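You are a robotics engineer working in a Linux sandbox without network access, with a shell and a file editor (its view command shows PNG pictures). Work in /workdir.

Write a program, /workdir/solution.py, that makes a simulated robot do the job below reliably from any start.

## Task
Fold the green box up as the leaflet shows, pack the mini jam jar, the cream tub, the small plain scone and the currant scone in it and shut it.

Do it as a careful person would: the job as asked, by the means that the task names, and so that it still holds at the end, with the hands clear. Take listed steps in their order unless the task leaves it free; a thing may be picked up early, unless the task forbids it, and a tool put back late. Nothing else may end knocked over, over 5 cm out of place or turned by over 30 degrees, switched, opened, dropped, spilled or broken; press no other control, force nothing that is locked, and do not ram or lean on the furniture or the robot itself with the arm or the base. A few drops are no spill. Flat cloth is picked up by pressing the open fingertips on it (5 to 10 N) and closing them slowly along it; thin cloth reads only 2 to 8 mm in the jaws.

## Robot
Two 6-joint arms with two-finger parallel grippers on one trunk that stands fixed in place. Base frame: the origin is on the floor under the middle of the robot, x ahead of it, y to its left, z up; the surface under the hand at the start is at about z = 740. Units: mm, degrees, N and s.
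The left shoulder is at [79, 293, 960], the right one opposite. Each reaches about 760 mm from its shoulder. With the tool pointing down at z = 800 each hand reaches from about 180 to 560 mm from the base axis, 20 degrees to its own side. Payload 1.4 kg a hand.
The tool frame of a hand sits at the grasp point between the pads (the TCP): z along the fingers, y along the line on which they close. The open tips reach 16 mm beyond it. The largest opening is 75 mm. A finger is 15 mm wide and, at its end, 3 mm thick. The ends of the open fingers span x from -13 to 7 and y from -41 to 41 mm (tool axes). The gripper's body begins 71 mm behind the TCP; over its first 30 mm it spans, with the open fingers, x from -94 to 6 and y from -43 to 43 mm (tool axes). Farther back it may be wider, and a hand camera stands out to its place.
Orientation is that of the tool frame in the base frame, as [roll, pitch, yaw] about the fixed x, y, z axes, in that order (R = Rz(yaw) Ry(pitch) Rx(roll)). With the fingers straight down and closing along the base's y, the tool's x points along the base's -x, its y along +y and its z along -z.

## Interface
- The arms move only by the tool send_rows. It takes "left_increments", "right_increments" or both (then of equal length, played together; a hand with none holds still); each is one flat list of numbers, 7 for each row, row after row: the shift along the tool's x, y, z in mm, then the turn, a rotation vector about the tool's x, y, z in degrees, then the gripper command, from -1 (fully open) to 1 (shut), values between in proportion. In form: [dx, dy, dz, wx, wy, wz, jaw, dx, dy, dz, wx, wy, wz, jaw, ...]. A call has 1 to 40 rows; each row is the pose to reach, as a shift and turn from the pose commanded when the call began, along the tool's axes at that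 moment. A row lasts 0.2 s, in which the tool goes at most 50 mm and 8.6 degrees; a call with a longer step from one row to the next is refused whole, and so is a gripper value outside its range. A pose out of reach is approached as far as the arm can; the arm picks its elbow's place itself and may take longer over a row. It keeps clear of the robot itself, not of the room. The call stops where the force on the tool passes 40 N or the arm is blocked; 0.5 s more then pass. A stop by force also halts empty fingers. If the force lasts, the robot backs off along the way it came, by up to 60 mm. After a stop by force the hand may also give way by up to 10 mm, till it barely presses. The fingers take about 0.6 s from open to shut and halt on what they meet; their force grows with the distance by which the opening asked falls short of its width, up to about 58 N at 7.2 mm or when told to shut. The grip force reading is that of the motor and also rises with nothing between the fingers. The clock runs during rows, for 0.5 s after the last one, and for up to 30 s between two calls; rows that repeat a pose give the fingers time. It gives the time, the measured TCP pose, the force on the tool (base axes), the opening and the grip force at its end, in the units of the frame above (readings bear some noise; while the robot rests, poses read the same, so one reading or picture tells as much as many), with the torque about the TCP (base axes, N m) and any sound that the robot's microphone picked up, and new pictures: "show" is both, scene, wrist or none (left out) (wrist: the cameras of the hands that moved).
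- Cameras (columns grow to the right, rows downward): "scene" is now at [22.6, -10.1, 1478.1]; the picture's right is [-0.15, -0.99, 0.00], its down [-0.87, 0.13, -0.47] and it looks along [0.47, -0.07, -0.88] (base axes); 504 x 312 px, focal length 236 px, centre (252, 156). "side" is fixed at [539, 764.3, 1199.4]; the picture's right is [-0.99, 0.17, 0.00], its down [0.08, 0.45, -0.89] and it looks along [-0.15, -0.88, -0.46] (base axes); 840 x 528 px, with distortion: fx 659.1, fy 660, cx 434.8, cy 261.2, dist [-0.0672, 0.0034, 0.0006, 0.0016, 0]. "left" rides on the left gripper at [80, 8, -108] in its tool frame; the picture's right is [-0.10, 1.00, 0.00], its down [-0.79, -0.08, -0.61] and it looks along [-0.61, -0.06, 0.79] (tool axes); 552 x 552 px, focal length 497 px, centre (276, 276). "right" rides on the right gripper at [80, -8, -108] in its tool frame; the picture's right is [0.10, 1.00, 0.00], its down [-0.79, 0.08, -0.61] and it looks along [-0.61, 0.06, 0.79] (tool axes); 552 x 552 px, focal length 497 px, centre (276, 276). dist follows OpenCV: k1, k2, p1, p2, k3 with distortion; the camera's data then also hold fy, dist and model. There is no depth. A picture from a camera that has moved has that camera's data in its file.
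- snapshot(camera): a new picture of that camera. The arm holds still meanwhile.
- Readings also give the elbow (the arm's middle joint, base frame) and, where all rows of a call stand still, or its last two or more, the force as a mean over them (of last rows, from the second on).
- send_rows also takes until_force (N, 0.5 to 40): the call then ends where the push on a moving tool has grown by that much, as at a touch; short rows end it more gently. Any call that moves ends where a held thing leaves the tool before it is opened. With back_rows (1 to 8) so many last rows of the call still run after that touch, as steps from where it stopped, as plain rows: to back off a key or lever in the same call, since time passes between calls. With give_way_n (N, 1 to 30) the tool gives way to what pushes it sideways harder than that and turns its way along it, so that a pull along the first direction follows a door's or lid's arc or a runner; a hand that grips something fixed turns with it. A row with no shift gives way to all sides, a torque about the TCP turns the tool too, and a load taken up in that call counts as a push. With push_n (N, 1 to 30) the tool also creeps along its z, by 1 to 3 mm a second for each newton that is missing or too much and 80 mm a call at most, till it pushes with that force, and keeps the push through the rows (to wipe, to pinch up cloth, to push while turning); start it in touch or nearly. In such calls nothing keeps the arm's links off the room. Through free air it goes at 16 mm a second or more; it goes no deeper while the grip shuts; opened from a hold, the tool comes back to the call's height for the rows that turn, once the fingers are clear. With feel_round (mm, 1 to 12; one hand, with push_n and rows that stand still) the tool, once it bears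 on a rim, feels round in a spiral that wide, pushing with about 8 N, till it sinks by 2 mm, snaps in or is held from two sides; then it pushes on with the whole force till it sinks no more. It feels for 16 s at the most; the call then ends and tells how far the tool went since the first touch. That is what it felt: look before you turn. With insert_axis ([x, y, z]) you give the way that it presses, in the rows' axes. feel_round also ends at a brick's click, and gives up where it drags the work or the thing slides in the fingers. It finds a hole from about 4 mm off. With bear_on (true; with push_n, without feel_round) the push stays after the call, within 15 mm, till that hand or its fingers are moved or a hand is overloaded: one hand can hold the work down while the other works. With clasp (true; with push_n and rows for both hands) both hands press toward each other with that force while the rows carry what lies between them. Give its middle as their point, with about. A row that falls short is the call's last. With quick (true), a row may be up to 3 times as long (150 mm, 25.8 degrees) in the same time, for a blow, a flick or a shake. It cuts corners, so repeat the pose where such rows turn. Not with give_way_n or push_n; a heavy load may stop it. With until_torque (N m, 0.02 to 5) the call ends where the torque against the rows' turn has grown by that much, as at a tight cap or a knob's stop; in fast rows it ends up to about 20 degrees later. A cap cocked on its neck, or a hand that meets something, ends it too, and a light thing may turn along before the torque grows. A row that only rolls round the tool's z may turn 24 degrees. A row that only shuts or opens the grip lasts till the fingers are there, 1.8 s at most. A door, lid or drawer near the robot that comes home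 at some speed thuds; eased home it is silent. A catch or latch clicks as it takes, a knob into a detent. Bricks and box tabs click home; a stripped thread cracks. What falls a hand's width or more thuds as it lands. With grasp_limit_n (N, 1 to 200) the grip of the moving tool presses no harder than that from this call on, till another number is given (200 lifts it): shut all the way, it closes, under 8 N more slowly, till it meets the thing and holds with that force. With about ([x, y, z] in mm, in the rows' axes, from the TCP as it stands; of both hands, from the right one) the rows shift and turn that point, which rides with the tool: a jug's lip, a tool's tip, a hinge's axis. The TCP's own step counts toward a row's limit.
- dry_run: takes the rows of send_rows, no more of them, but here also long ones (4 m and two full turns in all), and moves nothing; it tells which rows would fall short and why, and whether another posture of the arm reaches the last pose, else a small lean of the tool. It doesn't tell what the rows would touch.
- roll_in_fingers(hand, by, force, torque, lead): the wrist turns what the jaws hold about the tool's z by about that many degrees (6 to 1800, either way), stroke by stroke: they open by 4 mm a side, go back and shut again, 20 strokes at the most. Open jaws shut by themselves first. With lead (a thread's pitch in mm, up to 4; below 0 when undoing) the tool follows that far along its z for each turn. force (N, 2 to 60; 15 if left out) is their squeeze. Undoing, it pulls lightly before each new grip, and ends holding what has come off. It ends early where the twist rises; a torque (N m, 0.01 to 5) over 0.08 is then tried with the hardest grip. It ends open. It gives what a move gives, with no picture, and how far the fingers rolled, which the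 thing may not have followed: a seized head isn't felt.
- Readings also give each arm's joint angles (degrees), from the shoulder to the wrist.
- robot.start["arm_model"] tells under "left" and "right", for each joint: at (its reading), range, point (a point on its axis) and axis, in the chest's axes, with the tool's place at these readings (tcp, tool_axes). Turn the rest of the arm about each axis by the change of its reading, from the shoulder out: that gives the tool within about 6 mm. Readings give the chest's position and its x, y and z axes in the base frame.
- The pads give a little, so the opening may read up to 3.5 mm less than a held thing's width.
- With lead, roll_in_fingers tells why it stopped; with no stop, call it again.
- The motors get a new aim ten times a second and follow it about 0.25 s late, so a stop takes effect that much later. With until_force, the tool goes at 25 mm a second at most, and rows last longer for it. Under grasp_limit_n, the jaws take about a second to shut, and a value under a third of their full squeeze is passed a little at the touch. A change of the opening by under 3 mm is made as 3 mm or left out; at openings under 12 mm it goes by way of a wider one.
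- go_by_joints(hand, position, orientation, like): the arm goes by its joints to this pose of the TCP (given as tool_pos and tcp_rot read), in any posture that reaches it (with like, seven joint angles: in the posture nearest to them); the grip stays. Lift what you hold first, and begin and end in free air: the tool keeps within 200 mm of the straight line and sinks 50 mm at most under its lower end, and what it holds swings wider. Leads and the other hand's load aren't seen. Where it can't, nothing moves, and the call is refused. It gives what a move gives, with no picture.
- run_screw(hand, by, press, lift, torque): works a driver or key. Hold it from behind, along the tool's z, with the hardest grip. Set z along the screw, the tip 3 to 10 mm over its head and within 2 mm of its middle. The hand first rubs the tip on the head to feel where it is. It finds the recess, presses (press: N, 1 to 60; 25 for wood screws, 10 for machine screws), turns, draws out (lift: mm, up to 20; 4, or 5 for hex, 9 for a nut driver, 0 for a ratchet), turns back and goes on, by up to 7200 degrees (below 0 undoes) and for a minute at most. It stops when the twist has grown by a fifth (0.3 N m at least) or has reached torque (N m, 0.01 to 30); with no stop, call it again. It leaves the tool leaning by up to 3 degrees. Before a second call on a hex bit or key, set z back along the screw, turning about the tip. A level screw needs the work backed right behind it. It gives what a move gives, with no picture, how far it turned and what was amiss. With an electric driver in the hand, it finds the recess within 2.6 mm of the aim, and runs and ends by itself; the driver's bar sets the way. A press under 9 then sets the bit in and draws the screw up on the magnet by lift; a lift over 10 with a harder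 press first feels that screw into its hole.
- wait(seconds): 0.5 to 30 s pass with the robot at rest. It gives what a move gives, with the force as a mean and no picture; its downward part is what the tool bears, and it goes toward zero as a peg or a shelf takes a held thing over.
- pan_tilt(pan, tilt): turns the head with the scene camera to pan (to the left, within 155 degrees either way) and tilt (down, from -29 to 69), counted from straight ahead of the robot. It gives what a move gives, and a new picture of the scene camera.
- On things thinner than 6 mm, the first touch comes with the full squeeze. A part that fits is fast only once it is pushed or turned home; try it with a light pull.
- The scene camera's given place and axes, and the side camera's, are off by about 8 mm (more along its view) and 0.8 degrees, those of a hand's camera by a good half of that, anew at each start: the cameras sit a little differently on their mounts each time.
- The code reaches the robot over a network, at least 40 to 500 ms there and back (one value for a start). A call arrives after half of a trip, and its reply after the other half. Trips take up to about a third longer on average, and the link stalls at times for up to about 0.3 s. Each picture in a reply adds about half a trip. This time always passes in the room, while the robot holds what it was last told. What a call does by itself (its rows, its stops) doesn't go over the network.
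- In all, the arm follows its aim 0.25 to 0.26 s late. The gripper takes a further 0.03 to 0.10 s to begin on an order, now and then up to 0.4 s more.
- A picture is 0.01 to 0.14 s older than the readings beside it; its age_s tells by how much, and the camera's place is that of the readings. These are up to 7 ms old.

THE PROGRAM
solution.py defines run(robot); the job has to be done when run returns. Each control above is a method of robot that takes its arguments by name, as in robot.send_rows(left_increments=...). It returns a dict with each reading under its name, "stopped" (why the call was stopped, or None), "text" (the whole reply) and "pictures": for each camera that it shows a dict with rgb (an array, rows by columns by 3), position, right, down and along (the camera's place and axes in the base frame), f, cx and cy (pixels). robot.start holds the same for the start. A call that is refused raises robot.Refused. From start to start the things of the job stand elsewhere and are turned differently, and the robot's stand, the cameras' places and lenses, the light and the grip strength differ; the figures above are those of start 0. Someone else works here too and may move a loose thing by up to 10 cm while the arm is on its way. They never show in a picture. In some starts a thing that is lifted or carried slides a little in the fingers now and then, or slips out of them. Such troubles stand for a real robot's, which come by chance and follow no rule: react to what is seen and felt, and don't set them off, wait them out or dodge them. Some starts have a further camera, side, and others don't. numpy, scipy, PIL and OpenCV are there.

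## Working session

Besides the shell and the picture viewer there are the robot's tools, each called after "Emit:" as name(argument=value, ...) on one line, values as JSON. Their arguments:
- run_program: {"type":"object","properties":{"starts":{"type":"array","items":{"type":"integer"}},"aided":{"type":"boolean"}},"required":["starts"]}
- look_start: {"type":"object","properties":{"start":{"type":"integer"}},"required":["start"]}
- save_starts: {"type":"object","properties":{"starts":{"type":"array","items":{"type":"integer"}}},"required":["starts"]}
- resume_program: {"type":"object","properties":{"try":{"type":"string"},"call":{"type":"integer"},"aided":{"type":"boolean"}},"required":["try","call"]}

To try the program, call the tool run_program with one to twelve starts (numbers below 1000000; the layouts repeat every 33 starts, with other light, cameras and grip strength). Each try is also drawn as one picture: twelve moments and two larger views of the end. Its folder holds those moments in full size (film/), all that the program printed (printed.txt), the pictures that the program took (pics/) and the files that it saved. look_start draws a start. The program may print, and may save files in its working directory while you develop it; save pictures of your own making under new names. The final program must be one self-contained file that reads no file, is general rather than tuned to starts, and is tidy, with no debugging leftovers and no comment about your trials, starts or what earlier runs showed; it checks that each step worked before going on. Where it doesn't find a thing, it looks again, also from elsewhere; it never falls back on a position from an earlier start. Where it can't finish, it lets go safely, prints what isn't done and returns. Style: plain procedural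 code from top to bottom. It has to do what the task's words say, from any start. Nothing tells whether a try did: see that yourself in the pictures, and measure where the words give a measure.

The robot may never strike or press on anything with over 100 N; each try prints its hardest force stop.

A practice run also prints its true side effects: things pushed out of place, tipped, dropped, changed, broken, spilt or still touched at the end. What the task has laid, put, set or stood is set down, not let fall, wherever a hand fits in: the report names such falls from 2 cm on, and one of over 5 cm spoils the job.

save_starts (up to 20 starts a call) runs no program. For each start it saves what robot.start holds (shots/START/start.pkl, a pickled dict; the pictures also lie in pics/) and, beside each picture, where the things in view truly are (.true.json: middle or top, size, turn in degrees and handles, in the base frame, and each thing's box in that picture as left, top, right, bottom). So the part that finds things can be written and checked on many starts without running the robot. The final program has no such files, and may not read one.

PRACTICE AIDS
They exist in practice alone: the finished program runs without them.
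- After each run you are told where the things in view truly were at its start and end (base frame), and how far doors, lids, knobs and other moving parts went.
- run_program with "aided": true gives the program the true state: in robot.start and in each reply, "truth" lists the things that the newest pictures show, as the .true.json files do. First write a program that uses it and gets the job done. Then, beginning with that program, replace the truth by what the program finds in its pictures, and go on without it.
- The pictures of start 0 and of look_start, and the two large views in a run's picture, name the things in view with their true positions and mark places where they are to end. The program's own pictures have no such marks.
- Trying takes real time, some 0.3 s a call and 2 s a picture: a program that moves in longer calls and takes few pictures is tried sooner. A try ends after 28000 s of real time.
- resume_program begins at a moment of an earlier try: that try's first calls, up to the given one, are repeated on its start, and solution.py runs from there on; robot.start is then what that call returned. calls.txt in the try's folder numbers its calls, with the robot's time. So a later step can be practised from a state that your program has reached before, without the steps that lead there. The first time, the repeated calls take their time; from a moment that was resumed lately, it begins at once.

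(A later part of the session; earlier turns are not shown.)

Emit:
run_program(starts=[425,458,417,450,430,440], aided=true)

```text
start 425: the program ran to its end; ended at 981 s after 390 calls; force stops 0; side effects: none; picture: runs/101_start425/film.png
truly, at the start (base frame, mm): green box middle [471.0, 192.0, 742.0], turned -47.0 degrees; mini jam jar middle [352.0, -271.0, 761.0], turned -131.0 degrees; green box inside top [474.0, 195.0, 744.0], turned -47.0 degrees; cream tub middle [219.0, 62.0, 757.0], turned 8.0 degrees; small plain scone middle [273.0, 431.0, 758.0], turned -168.0 degrees; currant scone middle [447.0, 449.0, 758.0], turned 175.0 degrees; green box left front ear middle [316.0, 222.0, 742.0], turned to -0.0 degrees (shut 90.0, open 0.0); green box left wall top middle [353.0, 319.0, 742.0], turned to 0.1 degrees (shut 90.0, open 0.0); green box left inner wall middle [329.0, 345.0, 742.0], turned to 0.1 degrees (shut 90.0, open 0.0); green box left outer wall middle [378.0, 292.0, 742.0], turned to 0.2 degrees (shut 90.0, open 0.0); green box front wall middle [402.0, 128.0, 743.0], turned to 0.0 degrees (shut 90.0, open 0.0); green box right front ear middle [490.0, 35.0, 744.0], turned to 1.2 degrees (shut 90.0, open 0.0); green box left back ear middle [453.0, 349.0, 742.0], turned to 0.2 degrees (shut 90.0, open 0.0); striped candy cane middle [299.0, 534.0, 786.0], turned -90.0 degrees; gingerbread chimney middle [399.0, 537.0, 784.0], turned -90.0 degrees; green box back wall middle [541.0, 257.0, 742.0], turned to 0.1 degrees (shut 90.0, open 0.0)
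truly, at the end (base frame, mm): green box middle [367.0, 101.0, 741.0], turned -92.0 degrees; mini jam jar middle [349.0, -329.0, 761.0], turned -144.0 degrees; green box inside top [371.0, 101.0, 743.0], turned -92.0 degrees; cream tub middle [299.0, -424.0, 757.0], turned 162.0 degrees; small plain scone middle [413.0, -410.0, 758.0], turned 2.0 degrees; currant scone middle [637.0, 525.0, 758.0], turned 130.0 degrees; striped candy cane middle [299.0, 534.0, 786.0], turned -90.0 degrees; gingerbread chimney middle [399.0, 537.0, 784.0], turned -90.0 degrees; pointed fir biscuit middle [349.0, 572.0, 791.0], turned -90.0 degrees; green box left lid wing middle [433.0, 215.0, 868.0], turned to 0.2 degrees (shut 90.0, open 0.0); gingerbread fence middle [299.0, 618.0, 770.0], turned -90.0 degrees; green box left wall top middle [371.0, 201.0, 808.0], turned to 81.8 degrees (shut 90.0, open 0.0); green box left front ear middle [336.0, 202.0, 774.0], turned to 89.5 degrees (shut 90.0, open 0.0); green box left outer wall middle [371.0, 204.0, 775.0], turned to 89.6 degrees (shut 90.0, open 0.0); green box left inner wall middle [371.0, 197.0, 776.0], turned to 97.5 degrees (shut 90.0, open 0.0); gingerbread roof panel middle [449.0, 620.0, 798.0], turned -90.0 degrees
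truly, parts that move: green box left front ear turns from 90 (shut) to 0 (open) degrees: -0 at the start, -70.2 to 172 on the way, 89.5 at the end; green box left wall top turns from 90 (shut) to 0 (open) degrees: 0.1 at the start, 0 to 98.8 on the way, 81.8 at the end; green box left inner wall turns from 90 (shut) to 0 (open) degrees: 0.1 at the start, 0 to 109.9 on the way, 97.5 at the end; green box left outer wall turns from 90 (shut) to 0 (open) degrees: 0.2 at the start, -0.1 to 90.4 on the way, 89.6 at the end; green box front wall turns from 90 (shut) to 0 (open) degrees: 0 at the start, 0 to 159 on the way, 89 at the end; green box right front ear turns from 90 (shut) to 0 (open) degrees: 1.2 at the start, -70.2 to 172 on the way, 92.3 at the end; green box left back ear turns from 90 (shut) to 0 (open) degrees: 0.2 at the start, 0.2 to 172 on the way, 89.5 at the end; green box back wall turns from 90 (shut) to 0 (open) degrees: 0.1 at the start, -0.1 to 92.2 on the way, 89.5 at the end
Not done: the box is not folded, packed, shut. Reason: the box is not to be made out.

start 458: the program ran to its end; ended at 1220 s after 549 calls; force stops 0; side effects: none; picture: runs/101_start458/film.png
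truly, at the start (base frame, mm): green box middle [471.0, 192.0, 742.0], turned -47.0 degrees; mini jam jar middle [352.0, -271.0, 761.0], turned -131.0 degrees; green box inside top [474.0, 195.0, 744.0], turned -47.0 degrees; cream tub middle [219.0, 62.0, 757.0], turned 8.0 degrees; small plain scone middle [273.0, 431.0, 758.0], turned -168.0 degrees; currant scone middle [447.0, 449.0, 758.0], turned 175.0 degrees; green box left inner wall middle [329.0, 345.0, 742.0], turned to 0.1 degrees (shut 90.0, open 0.0); green box left wall top middle [353.0, 319.0, 742.0], turned to 0.1 degrees (shut 90.0, open 0.0); green box left front ear middle [316.0, 222.0, 742.0], turned to -0.0 degrees (shut 90.0, open 0.0); green box left outer wall middle [378.0, 292.0, 742.0], turned to 0.2 degrees (shut 90.0, open 0.0); green box left back ear middle [453.0, 349.0, 742.0], turned to 0.2 degrees (shut 90.0, open 0.0); striped candy cane middle [299.0, 534.0, 786.0], turned -90.0 degrees; green box front wall middle [402.0, 128.0, 743.0], turned to 0.0 degrees (shut 90.0, open 0.0); gingerbread chimney middle [399.0, 537.0, 784.0], turned -90.0 degrees; green box right front ear middle [490.0, 35.0, 744.0], turned to 1.2 degrees (shut 90.0, open 0.0); pointed fir biscuit middle [349.0, 572.0, 791.0], turned -90.0 degrees
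truly, at the end (base frame, mm): green box middle [372.0, 100.0, 741.0], turned -90.0 degrees; mini jam jar middle [398.0, 81.0, 764.0], turned -153.0 degrees; green box inside top [376.0, 100.0, 743.0], turned -90.0 degrees; cream tub middle [349.0, 53.0, 760.0], turned -149.0 degrees; small plain scone middle [393.0, 144.0, 761.0], turned 117.0 degrees; currant scone middle [350.0, 116.0, 761.0], turned 83.0 degrees; striped candy cane middle [299.0, 534.0, 786.0], turned -90.0 degrees; gingerbread chimney middle [399.0, 537.0, 784.0], turned -90.0 degrees; pointed fir biscuit middle [349.0, 572.0, 791.0], turned -90.0 degrees; green box left wall top middle [372.0, 201.0, 808.0], turned to 84.9 degrees (shut 90.0, open 0.0); gingerbread fence middle [299.0, 618.0, 770.0], turned -90.0 degrees; green box left front ear middle [338.0, 201.0, 774.0], turned to 89.6 degrees (shut 90.0, open 0.0); green box left outer wall middle [372.0, 204.0, 775.0], turned to 89.6 degrees (shut 90.0, open 0.0); green box left lid wing middle [373.0, 192.0, 781.0], turned to 90.6 degrees (shut 90.0, open 0.0); green box left inner wall middle [372.0, 197.0, 776.0], turned to 94.5 degrees (shut 90.0, open 0.0); green box left back ear middle [406.0, 200.0, 773.0], turned to 89.6 degrees (shut 90.0, open 0.0)
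truly, parts that move: green box left inner wall turns from 90 (shut) to 0 (open) degrees: 0.1 at the start, 0 to 105.5 on the way, 94.5 at the end; green box left wall top turns from 90 (shut) to 0 (open) degrees: 0.1 at the start, -0.1 to 98.4 on the way, 84.9 at the end; green box left front ear turns from 90 (shut) to 0 (open) degrees: -0 at the start, -72.6 to 172 on the way, 89.6 at the end; green box left outer wall turns from 90 (shut) to 0 (open) degrees: 0.2 at the start, -0.1 to 90.4 on the way, 89.6 at the end; green box left back ear turns from 90 (shut) to 0 (open) degrees: 0.2 at the start, 0.2 to 171.8 on the way, 89.6 at the end; green box front wall turns from 90 (shut) to 0 (open) degrees: 0 at the start, 0 to 159.7 on the way, 89.2 at the end; green box right front ear turns from 90 (shut) to 0 (open) degrees: 1.2 at the start, -72.6 to 172 on the way, 89.5 at the end; green box back wall turns from 90 (shut) to 0 (open) degrees: 0.1 at the start, -0 to 92.2 on the way, 91.1 at the end

start 417: the program ran to its end; ended at 988 s after 473 calls; force stops 0; side effects: none; picture: runs/101_start417/film.png
truly, at the start (base frame, mm): green box middle [354.0, -98.0, 741.0], turned -66.0 degrees; mini jam jar middle [296.0, -387.0, 761.0], turned 178.0 degrees; green box inside top [358.0, -96.0, 743.0], turned -66.0 degrees; cream tub middle [484.0, -531.0, 757.0], turned -179.0 degrees; small plain scone middle [545.0, 112.0, 758.0], turned -65.0 degrees; currant scone middle [364.0, 230.0, 758.0], turned 9.0 degrees; green box left outer wall middle [298.0, 27.0, 741.0], turned to 0.0 degrees (shut 90.0, open 0.0); green box left wall top middle [284.0, 60.0, 741.0], turned to 0.0 degrees (shut 90.0, open 0.0); green box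 left inner wall middle [269.0, 93.0, 741.0], turned to 0.0 degrees (shut 90.0, open 0.0); green box left front ear middle [217.0, -19.0, 741.0], turned to -0.0 degrees (shut 90.0, open 0.0); green box right front ear middle [321.0, -252.0, 741.0], turned to -0.0 degrees (shut 90.0, open 0.0); green box left back ear middle [387.0, 57.0, 741.0], turned to 0.0 degrees (shut 90.0, open 0.0); green box front wall middle [268.0, -136.0, 741.0], turned to 0.0 degrees (shut 90.0, open 0.0); green box right outer wall middle [410.0, -222.0, 741.0], turned to 0.0 degrees (shut 90.0, open 0.0); green box right wall top middle [425.0, -256.0, 741.0], turned to 0.0 degrees (shut 90.0, open 0.0); green box back wall middle [441.0, -59.0, 741.0], turned to -0.0 degrees (shut 90.0, open 0.0)
truly, at the end (base frame, mm): green box middle [395.0, -76.0, 741.0], turned -90.0 degrees; mini jam jar middle [368.0, -120.0, 764.0], turned -145.0 degrees; green box inside top [399.0, -76.0, 743.0], turned -90.0 degrees; cream tub middle [418.0, -94.0, 760.0], turned 165.0 degrees; small plain scone middle [415.0, -32.0, 761.0], turned -41.0 degrees; currant scone middle [369.0, -58.0, 761.0], turned 24.0 degrees; striped candy cane middle [299.0, 334.0, 786.0], turned -90.0 degrees; gingerbread fence middle [299.0, 418.0, 770.0], turned -90.0 degrees; pointed fir biscuit middle [349.0, 372.0, 791.0], turned -90.0 degrees; flat-topped fir biscuit middle [349.0, 468.0, 785.0], turned -90.0 degrees; red door biscuit middle [299.0, 501.0, 777.0], turned -90.0 degrees; gingerbread side wall middle [399.0, 451.0, 784.0], turned -90.0 degrees; gingerbread chimney middle [399.0, 337.0, 784.0], turned -90.0 degrees; gingerbread roof panel middle [449.0, 420.0, 798.0], turned -90.0 degrees; slotted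 biscuit stand middle [399.0, 420.0, 751.0], turned -90.0 degrees; doorway gable middle [499.0, 420.0, 815.0], turned -90.0 degrees
truly, parts that move: green box left outer wall turns from 90 (shut) to 0 (open) degrees: 0 at the start, -0.1 to 90.4 on the way, 89.6 at the end; green box left wall top turns from 90 (shut) to 0 (open) degrees: 0 at the start, -0.6 to 98.3 on the way, 83 at the end; green box left inner wall turns from 90 (shut) to 0 (open) degrees: 0 at the start, -0.4 to 103.3 on the way, 96.4 at the end; green box left front ear turns from 90 (shut) to 0 (open) degrees: -0 at the start, -74.9 to 172 on the way, 89.6 at the end; green box right front ear turns from 90 (shut) to 0 (open) degrees: -0 at the start, -74.9 to 172 on the way, 89.5 at the end; green box left back ear turns from 90 (shut) to 0 (open) degrees: 0 at the start, -1.2 to 171.8 on the way, 89.6 at the end; green box front wall turns from 90 (shut) to 0 (open) degrees: 0 at the start, 0 to 160.5 on the way, 89.2 at the end; green box right outer wall turns from 90 (shut) to 0 (open) degrees: 0 at the start, -0.1 to 90.4 on the way, 89.6 at the end

start 450: the program ran to its end; ended at 1051 s after 490 calls; force stops 1, the hardest at 40 N; side effects: none; picture: runs/101_start450/film.png
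truly, at the start (base frame, mm): green box middle [354.0, -98.0, 741.0], turned -66.0 degrees; mini jam jar middle [296.0, -387.0, 761.0], turned 178.0 degrees; green box inside top [358.0, -96.0, 743.0], turned -66.0 degrees; cream tub middle [484.0, -531.0, 757.0], turned -179.0 degrees; small plain scone middle [545.0, 112.0, 758.0], turned -65.0 degrees; currant scone middle [364.0, 230.0, 758.0], turned 9.0 degrees; green box left outer wall middle [298.0, 27.0, 741.0], turned to 0.0 degrees (shut 90.0, open 0.0); green box left wall top middle [284.0, 60.0, 741.0], turned to 0.0 degrees (shut 90.0, open 0.0); green box right front ear middle [321.0, -252.0, 741.0], turned to -0.0 degrees (shut 90.0, open 0.0); green box left inner wall middle [269.0, 93.0, 741.0], turned to 0.0 degrees (shut 90.0, open 0.0); green box left front ear middle [217.0, -19.0, 741.0], turned to -0.0 degrees (shut 90.0, open 0.0); green box left back ear middle [387.0, 57.0, 741.0], turned to 0.0 degrees (shut 90.0, open 0.0); green box right outer wall middle [410.0, -222.0, 741.0], turned to 0.0 degrees (shut 90.0, open 0.0); green box right wall top middle [425.0, -256.0, 741.0], turned to 0.0 degrees (shut 90.0, open 0.0); green box front wall middle [268.0, -136.0, 741.0], turned to 0.0 degrees (shut 90.0, open 0.0); green box right inner wall middle [439.0, -288.0, 741.0], turned to 0.0 degrees (shut 90.0, open 0.0)
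truly, at the end (base frame, mm): green box middle [386.0, -76.0, 741.0], turned -91.0 degrees; mini jam jar middle [362.0, -121.0, 764.0], turned -158.0 degrees; green box inside top [390.0, -76.0, 743.0], turned -91.0 degrees; cream tub middle [411.0, -94.0, 760.0], turned 164.0 degrees; small plain scone middle [410.0, -32.0, 761.0], turned -41.0 degrees; currant scone middle [361.0, -59.0, 761.0], turned 23.0 degrees; striped candy cane middle [299.0, 334.0, 786.0], turned -90.0 degrees; gingerbread fence middle [299.0, 418.0, 770.0], turned -90.0 degrees; pointed fir biscuit middle [349.0, 372.0, 791.0], turned -90.0 degrees; flat-topped fir biscuit middle [349.0, 468.0, 785.0], turned -90.0 degrees; red door biscuit middle [299.0, 501.0, 777.0], turned -90.0 degrees; gingerbread side wall middle [399.0, 451.0, 784.0], turned -90.0 degrees; gingerbread chimney middle [399.0, 337.0, 784.0], turned -90.0 degrees; gingerbread roof panel middle [449.0, 420.0, 798.0], turned -90.0 degrees; slotted biscuit stand middle [399.0, 420.0, 751.0], turned -90.0 degrees; doorway gable middle [499.0, 420.0, 815.0], turned -90.0 degrees
truly, parts that move: green box left outer wall turns from 90 (shut) to 0 (open) degrees: 0 at the start, 0 to 90.4 on the way, 89.6 at the end; green box left wall top turns from 90 (shut) to 0 (open) degrees: 0 at the start, -0.5 to 98.4 on the way, 82.7 at the end; green box right front ear turns from 90 (shut) to 0 (open) degrees: -0 at the start, -64.1 to 172 on the way, 89.5 at the end; green box left inner wall turns from 90 (shut) to 0 (open) degrees: 0 at the start, -0.3 to 109.1 on the way, 96.6 at the end; green box left front ear turns from 90 (shut) to 0 (open) degrees: -0 at the start, -64.1 to 172 on the way, 89.5 at the end; green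 box left back ear turns from 90 (shut) to 0 (open) degrees: 0 at the start, -1.2 to 171.9 on the way, 89.6 at the end; green box right outer wall turns from 90 (shut) to 0 (open) degrees: 0 at the start, -0.1 to 90.4 on the way, 89.6 at the end; green box right wall top turns from 90 (shut) to 0 (open) degrees: 0 at the start, 0 to 98.5 on the way, 81.9 at the end

start 430: the program ran to its end; ended at 1199 s after 527 calls; force stops 0; side effects: none; picture: runs/101_start430/film.png
truly, at the start (base frame, mm): green box middle [499.0, 203.0, 742.0], turned 135.0 degrees; mini jam jar middle [411.0, -196.0, 761.0], turned 112.0 degrees; green box inside top [496.0, 201.0, 743.0], turned 135.0 degrees; cream tub middle [520.0, -319.0, 757.0], turned -59.0 degrees; small plain scone middle [421.0, 407.0, 758.0], turned -68.0 degrees; currant scone middle [651.0, 391.0, 758.0], turned 141.0 degrees; green box tuck flap middle [304.0, 6.0, 742.0], turned to 0.0 degrees (shut 90.0, open 0.0); green box right back ear middle [342.0, 226.0, 742.0], turned to -0.0 degrees (shut 90.0, open 0.0); green box right inner wall middle [350.0, 350.0, 742.0], turned to -0.0 degrees (shut 90.0, open 0.0); green box right wall top middle [375.0, 325.0, 742.0], turned to -0.0 degrees (shut 90.0, open 0.0); green box right outer wall middle [401.0, 299.0, 742.0], turned to 0.0 degrees (shut 90.0, open 0.0); green box right lid wing middle [283.0, 151.0, 742.0], turned to -0.0 degrees (shut 90.0, open 0.0); green box lid middle [367.0, 70.0, 742.0], turned to -0.0 degrees (shut 90.0, open 0.0); striped candy cane middle [349.0, 484.0, 786.0], turned -90.0 degrees; green box left lid wing middle [450.0, -13.0, 742.0], turned to -0.0 degrees (shut 90.0, open 0.0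); green box back wall middle [432.0, 136.0, 742.0], turned to 0.0 degrees (shut 90.0, open 0.0)
truly, at the end (base frame, mm): green box middle [380.0, 3.0, 741.0], turned -90.0 degrees; mini jam jar middle [355.0, -43.0, 764.0], turned 93.0 degrees; green box inside top [384.0, 3.0, 743.0], turned -90.0 degrees; cream tub middle [357.0, 18.0, 760.0], turned -58.0 degrees; small plain scone middle [399.0, -11.0, 761.0], turned -105.0 degrees; currant scone middle [406.0, 49.0, 761.0], turned 134.0 degrees; striped candy cane middle [349.0, 484.0, 786.0], turned -90.0 degrees; pointed fir biscuit middle [399.0, 522.0, 791.0], turned -90.0 degrees; gingerbread chimney middle [449.0, 487.0, 784.0], turned -90.0 degrees; gingerbread fence middle [349.0, 568.0, 770.0], turned -90.0 degrees; flat-topped fir biscuit middle [399.0, 618.0, 785.0], turned -90.0 degrees; red door biscuit middle [349.0, 651.0, 777.0], turned -90.0 degrees; gingerbread side wall middle [449.0, 601.0, 784.0], turned -90.0 degrees; gingerbread roof panel middle [499.0, 570.0, 798.0], turned -90.0 degrees; slotted biscuit stand middle [449.0, 570.0, 751.0], turned -90.0 degrees; doorway gable middle [549.0, 570.0, 815.0], turned -90.0 degrees
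truly, parts that move: green box tuck flap turns from 90 (shut) to 0 (open) degrees: 0 at the start, -0.4 to 106.9 on the way, 88.5 at the end; green box right back ear turns from 90 (shut) to 0 (open) degrees: -0 at the start, -0 to 172 on the way, 89.6 at the end; green box right inner wall turns from 90 (shut) to 0 (open) degrees: -0 at the start, -0 to 105.6 on the way, 96.8 at the end; green box right wall top turns from 90 (shut) to 0 (open) degrees: -0 at the start, -0 to 98.8 on the way, 82.6 at the end; green box right outer wall turns from 90 (shut) to 0 (open) degrees: 0 at the start, -0.1 to 90.4 on the way, 89.6 at the end; green box right lid wing turns from 90 (shut) to 0 (open) degrees: -0 at the start, -0 to 172 on the way, 91.2 at the end; green box lid turns from 90 (shut) to 0 (open) degrees: -0 at the start, -8 to 91.1 on the way, 91.1 at the end; green box left lid wing turns from 90 (shut) to 0 (open) degrees: -0 at the start, -0 to 172 on the way, 91.2 at the end

start 440: the program ran to its end; ended at 1048 s after 490 calls; force stops 0; side effects: none; picture: runs/101_start440/film.png
truly, at the start (base frame, mm): green box middle [327.0, -141.0, 742.0], turned -129.0 degrees; mini jam jar middle [515.0, -304.0, 764.0], turned 146.0 degrees; green box inside top [330.0, -144.0, 743.0], turned -129.0 degrees; cream tub middle [368.0, -336.0, 760.0], turned 103.0 degrees; small plain scone middle [402.0, 213.0, 758.0], turned 104.0 degrees; currant scone middle [385.0, 293.0, 758.0], turned 158.0 degrees; green box right back ear middle [319.0, -299.0, 742.0], turned to 0.0 degrees (shut 90.0, open 0.0); green box left front ear middle [335.0, 16.0, 741.0], turned to -0.0 degrees (shut 90.0, open 0.0); green box right outer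 wall middle [241.0, -248.0, 742.0], turned to 0.0 degrees (shut 90.0, open 0.0); green box back wall middle [401.0, -201.0, 741.0], turned to -0.0 degrees (shut 90.0, open 0.0); green box right lid wing middle [400.0, -350.0, 741.0], turned to -0.0 degrees (shut 90.0, open 0.0); green box right wall top middle [218.0, -276.0, 742.0], turned to -0.0 degrees (shut 90.0, open 0.0); green box front wall middle [254.0, -82.0, 741.0], turned to 0.0 degrees (shut 90.0, open 0.0); green box right inner wall middle [196.0, -304.0, 742.0], turned to 0.0 degrees (shut 90.0, open 0.0); green box lid middle [473.0, -259.0, 741.0], turned to 0.0 degrees (shut 90.0, open 0.0); green box left outer wall middle [413.0, -35.0, 742.0], turned to -0.0 degrees (shut 90.0, open 0.0)
truly, at the end (base frame, mm): green box middle [389.0, -37.0, 741.0], turned -90.0 degrees; mini jam jar middle [412.0, -56.0, 764.0], turned 150.0 degrees; green box inside top [393.0, -37.0, 743.0], turned -90.0 degrees; cream tub middle [412.0, 4.0, 760.0], turned 117.0 degrees; small plain scone middle [368.0, -20.0, 761.0], turned 119.0 degrees; currant scone middle [364.0, -81.0, 761.0], turned 179.0 degrees; striped candy cane middle [299.0, 384.0, 786.0], turned -90.0 degrees; pointed fir biscuit middle [349.0, 422.0, 791.0], turned -90.0 degrees; gingerbread fence middle [299.0, 468.0, 770.0], turned -90.0 degrees; gingerbread chimney middle [399.0, 387.0, 784.0], turned -90.0 degrees; flat-topped fir biscuit middle [349.0, 518.0, 785.0], turned -90.0 degrees; red door biscuit middle [299.0, 551.0, 777.0], turned -90.0 degrees; gingerbread side wall middle [399.0, 501.0, 784.0], turned -90.0 degrees; gingerbread roof panel middle [449.0, 470.0, 798.0], turned -90.0 degrees; slotted biscuit stand middle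 [399.0, 470.0, 751.0], turned -90.0 degrees; doorway gable middle [499.0, 470.0, 815.0], turned -90.0 degrees
truly, parts that move: green box right back ear turns from 90 (shut) to 0 (open) degrees: 0 at the start, 0 to 172 on the way, 89.6 at the end; green box left front ear turns from 90 (shut) to 0 (open) degrees: -0 at the start, -75.4 to 172 on the way, 89.6 at the end; green box right outer wall turns from 90 (shut) to 0 (open) degrees: 0 at the start, 0 to 90.4 on the way, 89.6 at the end; green box back wall turns from 90 (shut) to 0 (open) degrees: -0 at the start, -0 to 91.1 on the way, 91.1 at the end; green box right lid wing turns from 90 (shut) to 0 (open) degrees: -0 at the start, -0 to 172 on the way, 90.9 at the end; green box right wall top turns from 90 (shut) to 0 (open) degrees: -0 at the start, -0.1 to 98.5 on the way, 81.8 at the end; green box front wall turns from 90 (shut) to 0 (open) degrees: 0 at the start, 0 to 160.7 on the way, 89.2 at the end; green box right inner wall turns from 90 (shut) to 0 (open) degrees: 0 at the start, 0 to 110.1 on the way, 97.5 at the end
```

```bash
cd /workdir && ls && tail -40 runs/101_start425/log.txt && cat runs/101_start425/printed.txt | tail -20
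```

```text
baseline_097.py
dev
exp
pics
runs
shots
solution.py
src
src_097
start0
tools
view
#297 ear l tip [-99.3  83.3  49.7] err [ 0.3 -0.1  1.3] F [ 0.  -3.9  0.2] gap 2.2 
#303 aligned [3.  6.8 0.5] [('back', 40, 28)]
#303 CMP  [-177.1  388.3    0.3] d[ 3.9  7.3 -0.7] Fr=88 Ba=32 lFrEa=94/92 lBaEa=91? rFrEa=-35 rBaEa=88/90
#306 ear l tip [-99.   76.7  52.4] err [ 0.6 -1.1  1.6] F [ 0.6 -3.6  0.1] gap 2.0 
#312 aligned [3.8 5.2 0. ] [('back', 44, 31)]
#312 CMP  [-176.4  391.7   -0.1] d[ 4.6  6.7 -0.1] Fr=88 Ba=37 lFrEa=94/92 lBaEa=91? rFrEa=-35 rBaEa=88/90
#315 ear l tip [-99.2  73.1  53.7] err [ 0.4 -0.8  1.9] F [ 0.6 -5.4 -0.3] gap 2.0 
#321 aligned [3.8 3.  0.5] [('back', 47, 37)]
#321 CMP  [-176.4  392.6   -0.2] d[ 4.6  6.6 -0.2] Fr=88 Ba=40 lFrEa=94/92 lBaEa=91? rFrEa=-35 rBaEa=88/90
#325 aligned [0.  2.2 1.2] [('back', 40, 32)]
#325 CMP  [-88.6 376.3   0.5] d[ 3.4  6.3 -0.5] Fr=88 Ba=40 lFrEa=94/92 lBaEa=91? rFrEa=-35 rBaEa=88/90
#334 aligned [1.5 4.5 0. ] [('left outer', 40, 45)]
#334 CMP  [-81.8 376.    0.2] d[4.2 7.  0.2] Fr=88 Ba=39 lOu=42? lFrEa=94/92 lBaEa=91? rFrEa=-35 rBaEa=88/90
#338 aligned [-4.5  0.   0. ] [('floor', 0, 6)]
#338 CMP  [-81.6 374.9   0.1] d[4.4 5.9 0.1] Fr=88? Ba=39? lOu=42/41 lFrEa=94/92 lBaEa=91/89 rFrEa=-35 rBaEa=88/90
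#338 SAVED fold_left
#341 front l tip [-58.6 -61.6  41.4] err [-0.6  0.7 -0.4] F [-1.2  1.   4.4] gap 2.4 
#344 aligned [-3.  -1.5 -0.2] [('back', 39, 29)]
#344 CMP  [-84.3 376.1  -0.2] d[ 3.7  7.1 -0.2] Fr=88 Ba=37 lOu=42/40 lFrEa=94/92 lBaEa=91/89 rFrEa=-35 rBaEa=88?
#345 TIGHT right platform 47 arms 6 [-25.4 325.   43.9  14.5  12.   -8.    0. ]
#345 TIGHT right platform 46 arms 4 [-25.8 323.5  43.8  14.9  12.   -8.    0. ]
#345 TIGHT right platform 46 arms 4 [-25.8 323.5  43.8  14.9  12.   -8.    0. ]
#350 aligned [-5.2  4.5 -1. ] [('right front ear', 94, 93)]
#350 CMP  [-84.4 376.1  -0.3] d[ 3.6  6.1 -0.3] Fr=87 Ba=37 lOu=42/40 lFrEa=94/92 lBaEa=91/89 rFrEa=94/92 rBaEa=88?
#359 aligned [-3.  0.  1.] [('right outer', 40, 45)]
#359 CMP  [-93.9 371.3   0.5] d[ 4.1  6.3 -0.5] Fr=88/89 Ba=37 lOu=42/40 lFrEa=94/92 lBaEa=91/89 rOu=42? rFrEa=94/92 rBaEa=89?
#359 SAVED fold_right
#362 ear r tip [98.5 72.1 59. ] err [-1.1 -1.3  7. ] F [ 2.6 -5.1  1.3] gap 2.0 
#368 aligned [0.8 6.  0.5] []
#368 CMP  [-94.2 372.9   0.9] d[ 3.8  7.9 -0.1] Fr=88 Ba=90/88 lOu=42? lFrEa=94? lBaEa=91? rOu=42/54 rFrEa=94/92 rBaEa=89
#368 SAVED stand_back_wall
#380 pinched l tip [-98.8  27.2  21. ] err [0.6 4.1 4. ] F [ 1.2  2.5 -0.6] gap 9.2 
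#381 EXTRA {'heard': 'click, click'}
#381 TEXT heard: click, click
#381 12 l tip [-99.9  25.4  14.4] err [-0.4  2.3  0.4] F [ 0.2  0.4 13.6] gap 9.5 
#386 aligned [-26.2  15.   -6. ] []
#386 aligned [-33.  15.  -6.] []
#386 aligned [-30.  12.  -6.] []
#386 FAILED <run_path>.Failed: the box is not to be made out ['run:2219', 'fold_box:1937', 'lock_sides:1923', 'inspect:1545', 'study:1516']
#386 SAVED failed
Not done: the box is not folded, packed, shut. Reason: the box is not to be made out.
```

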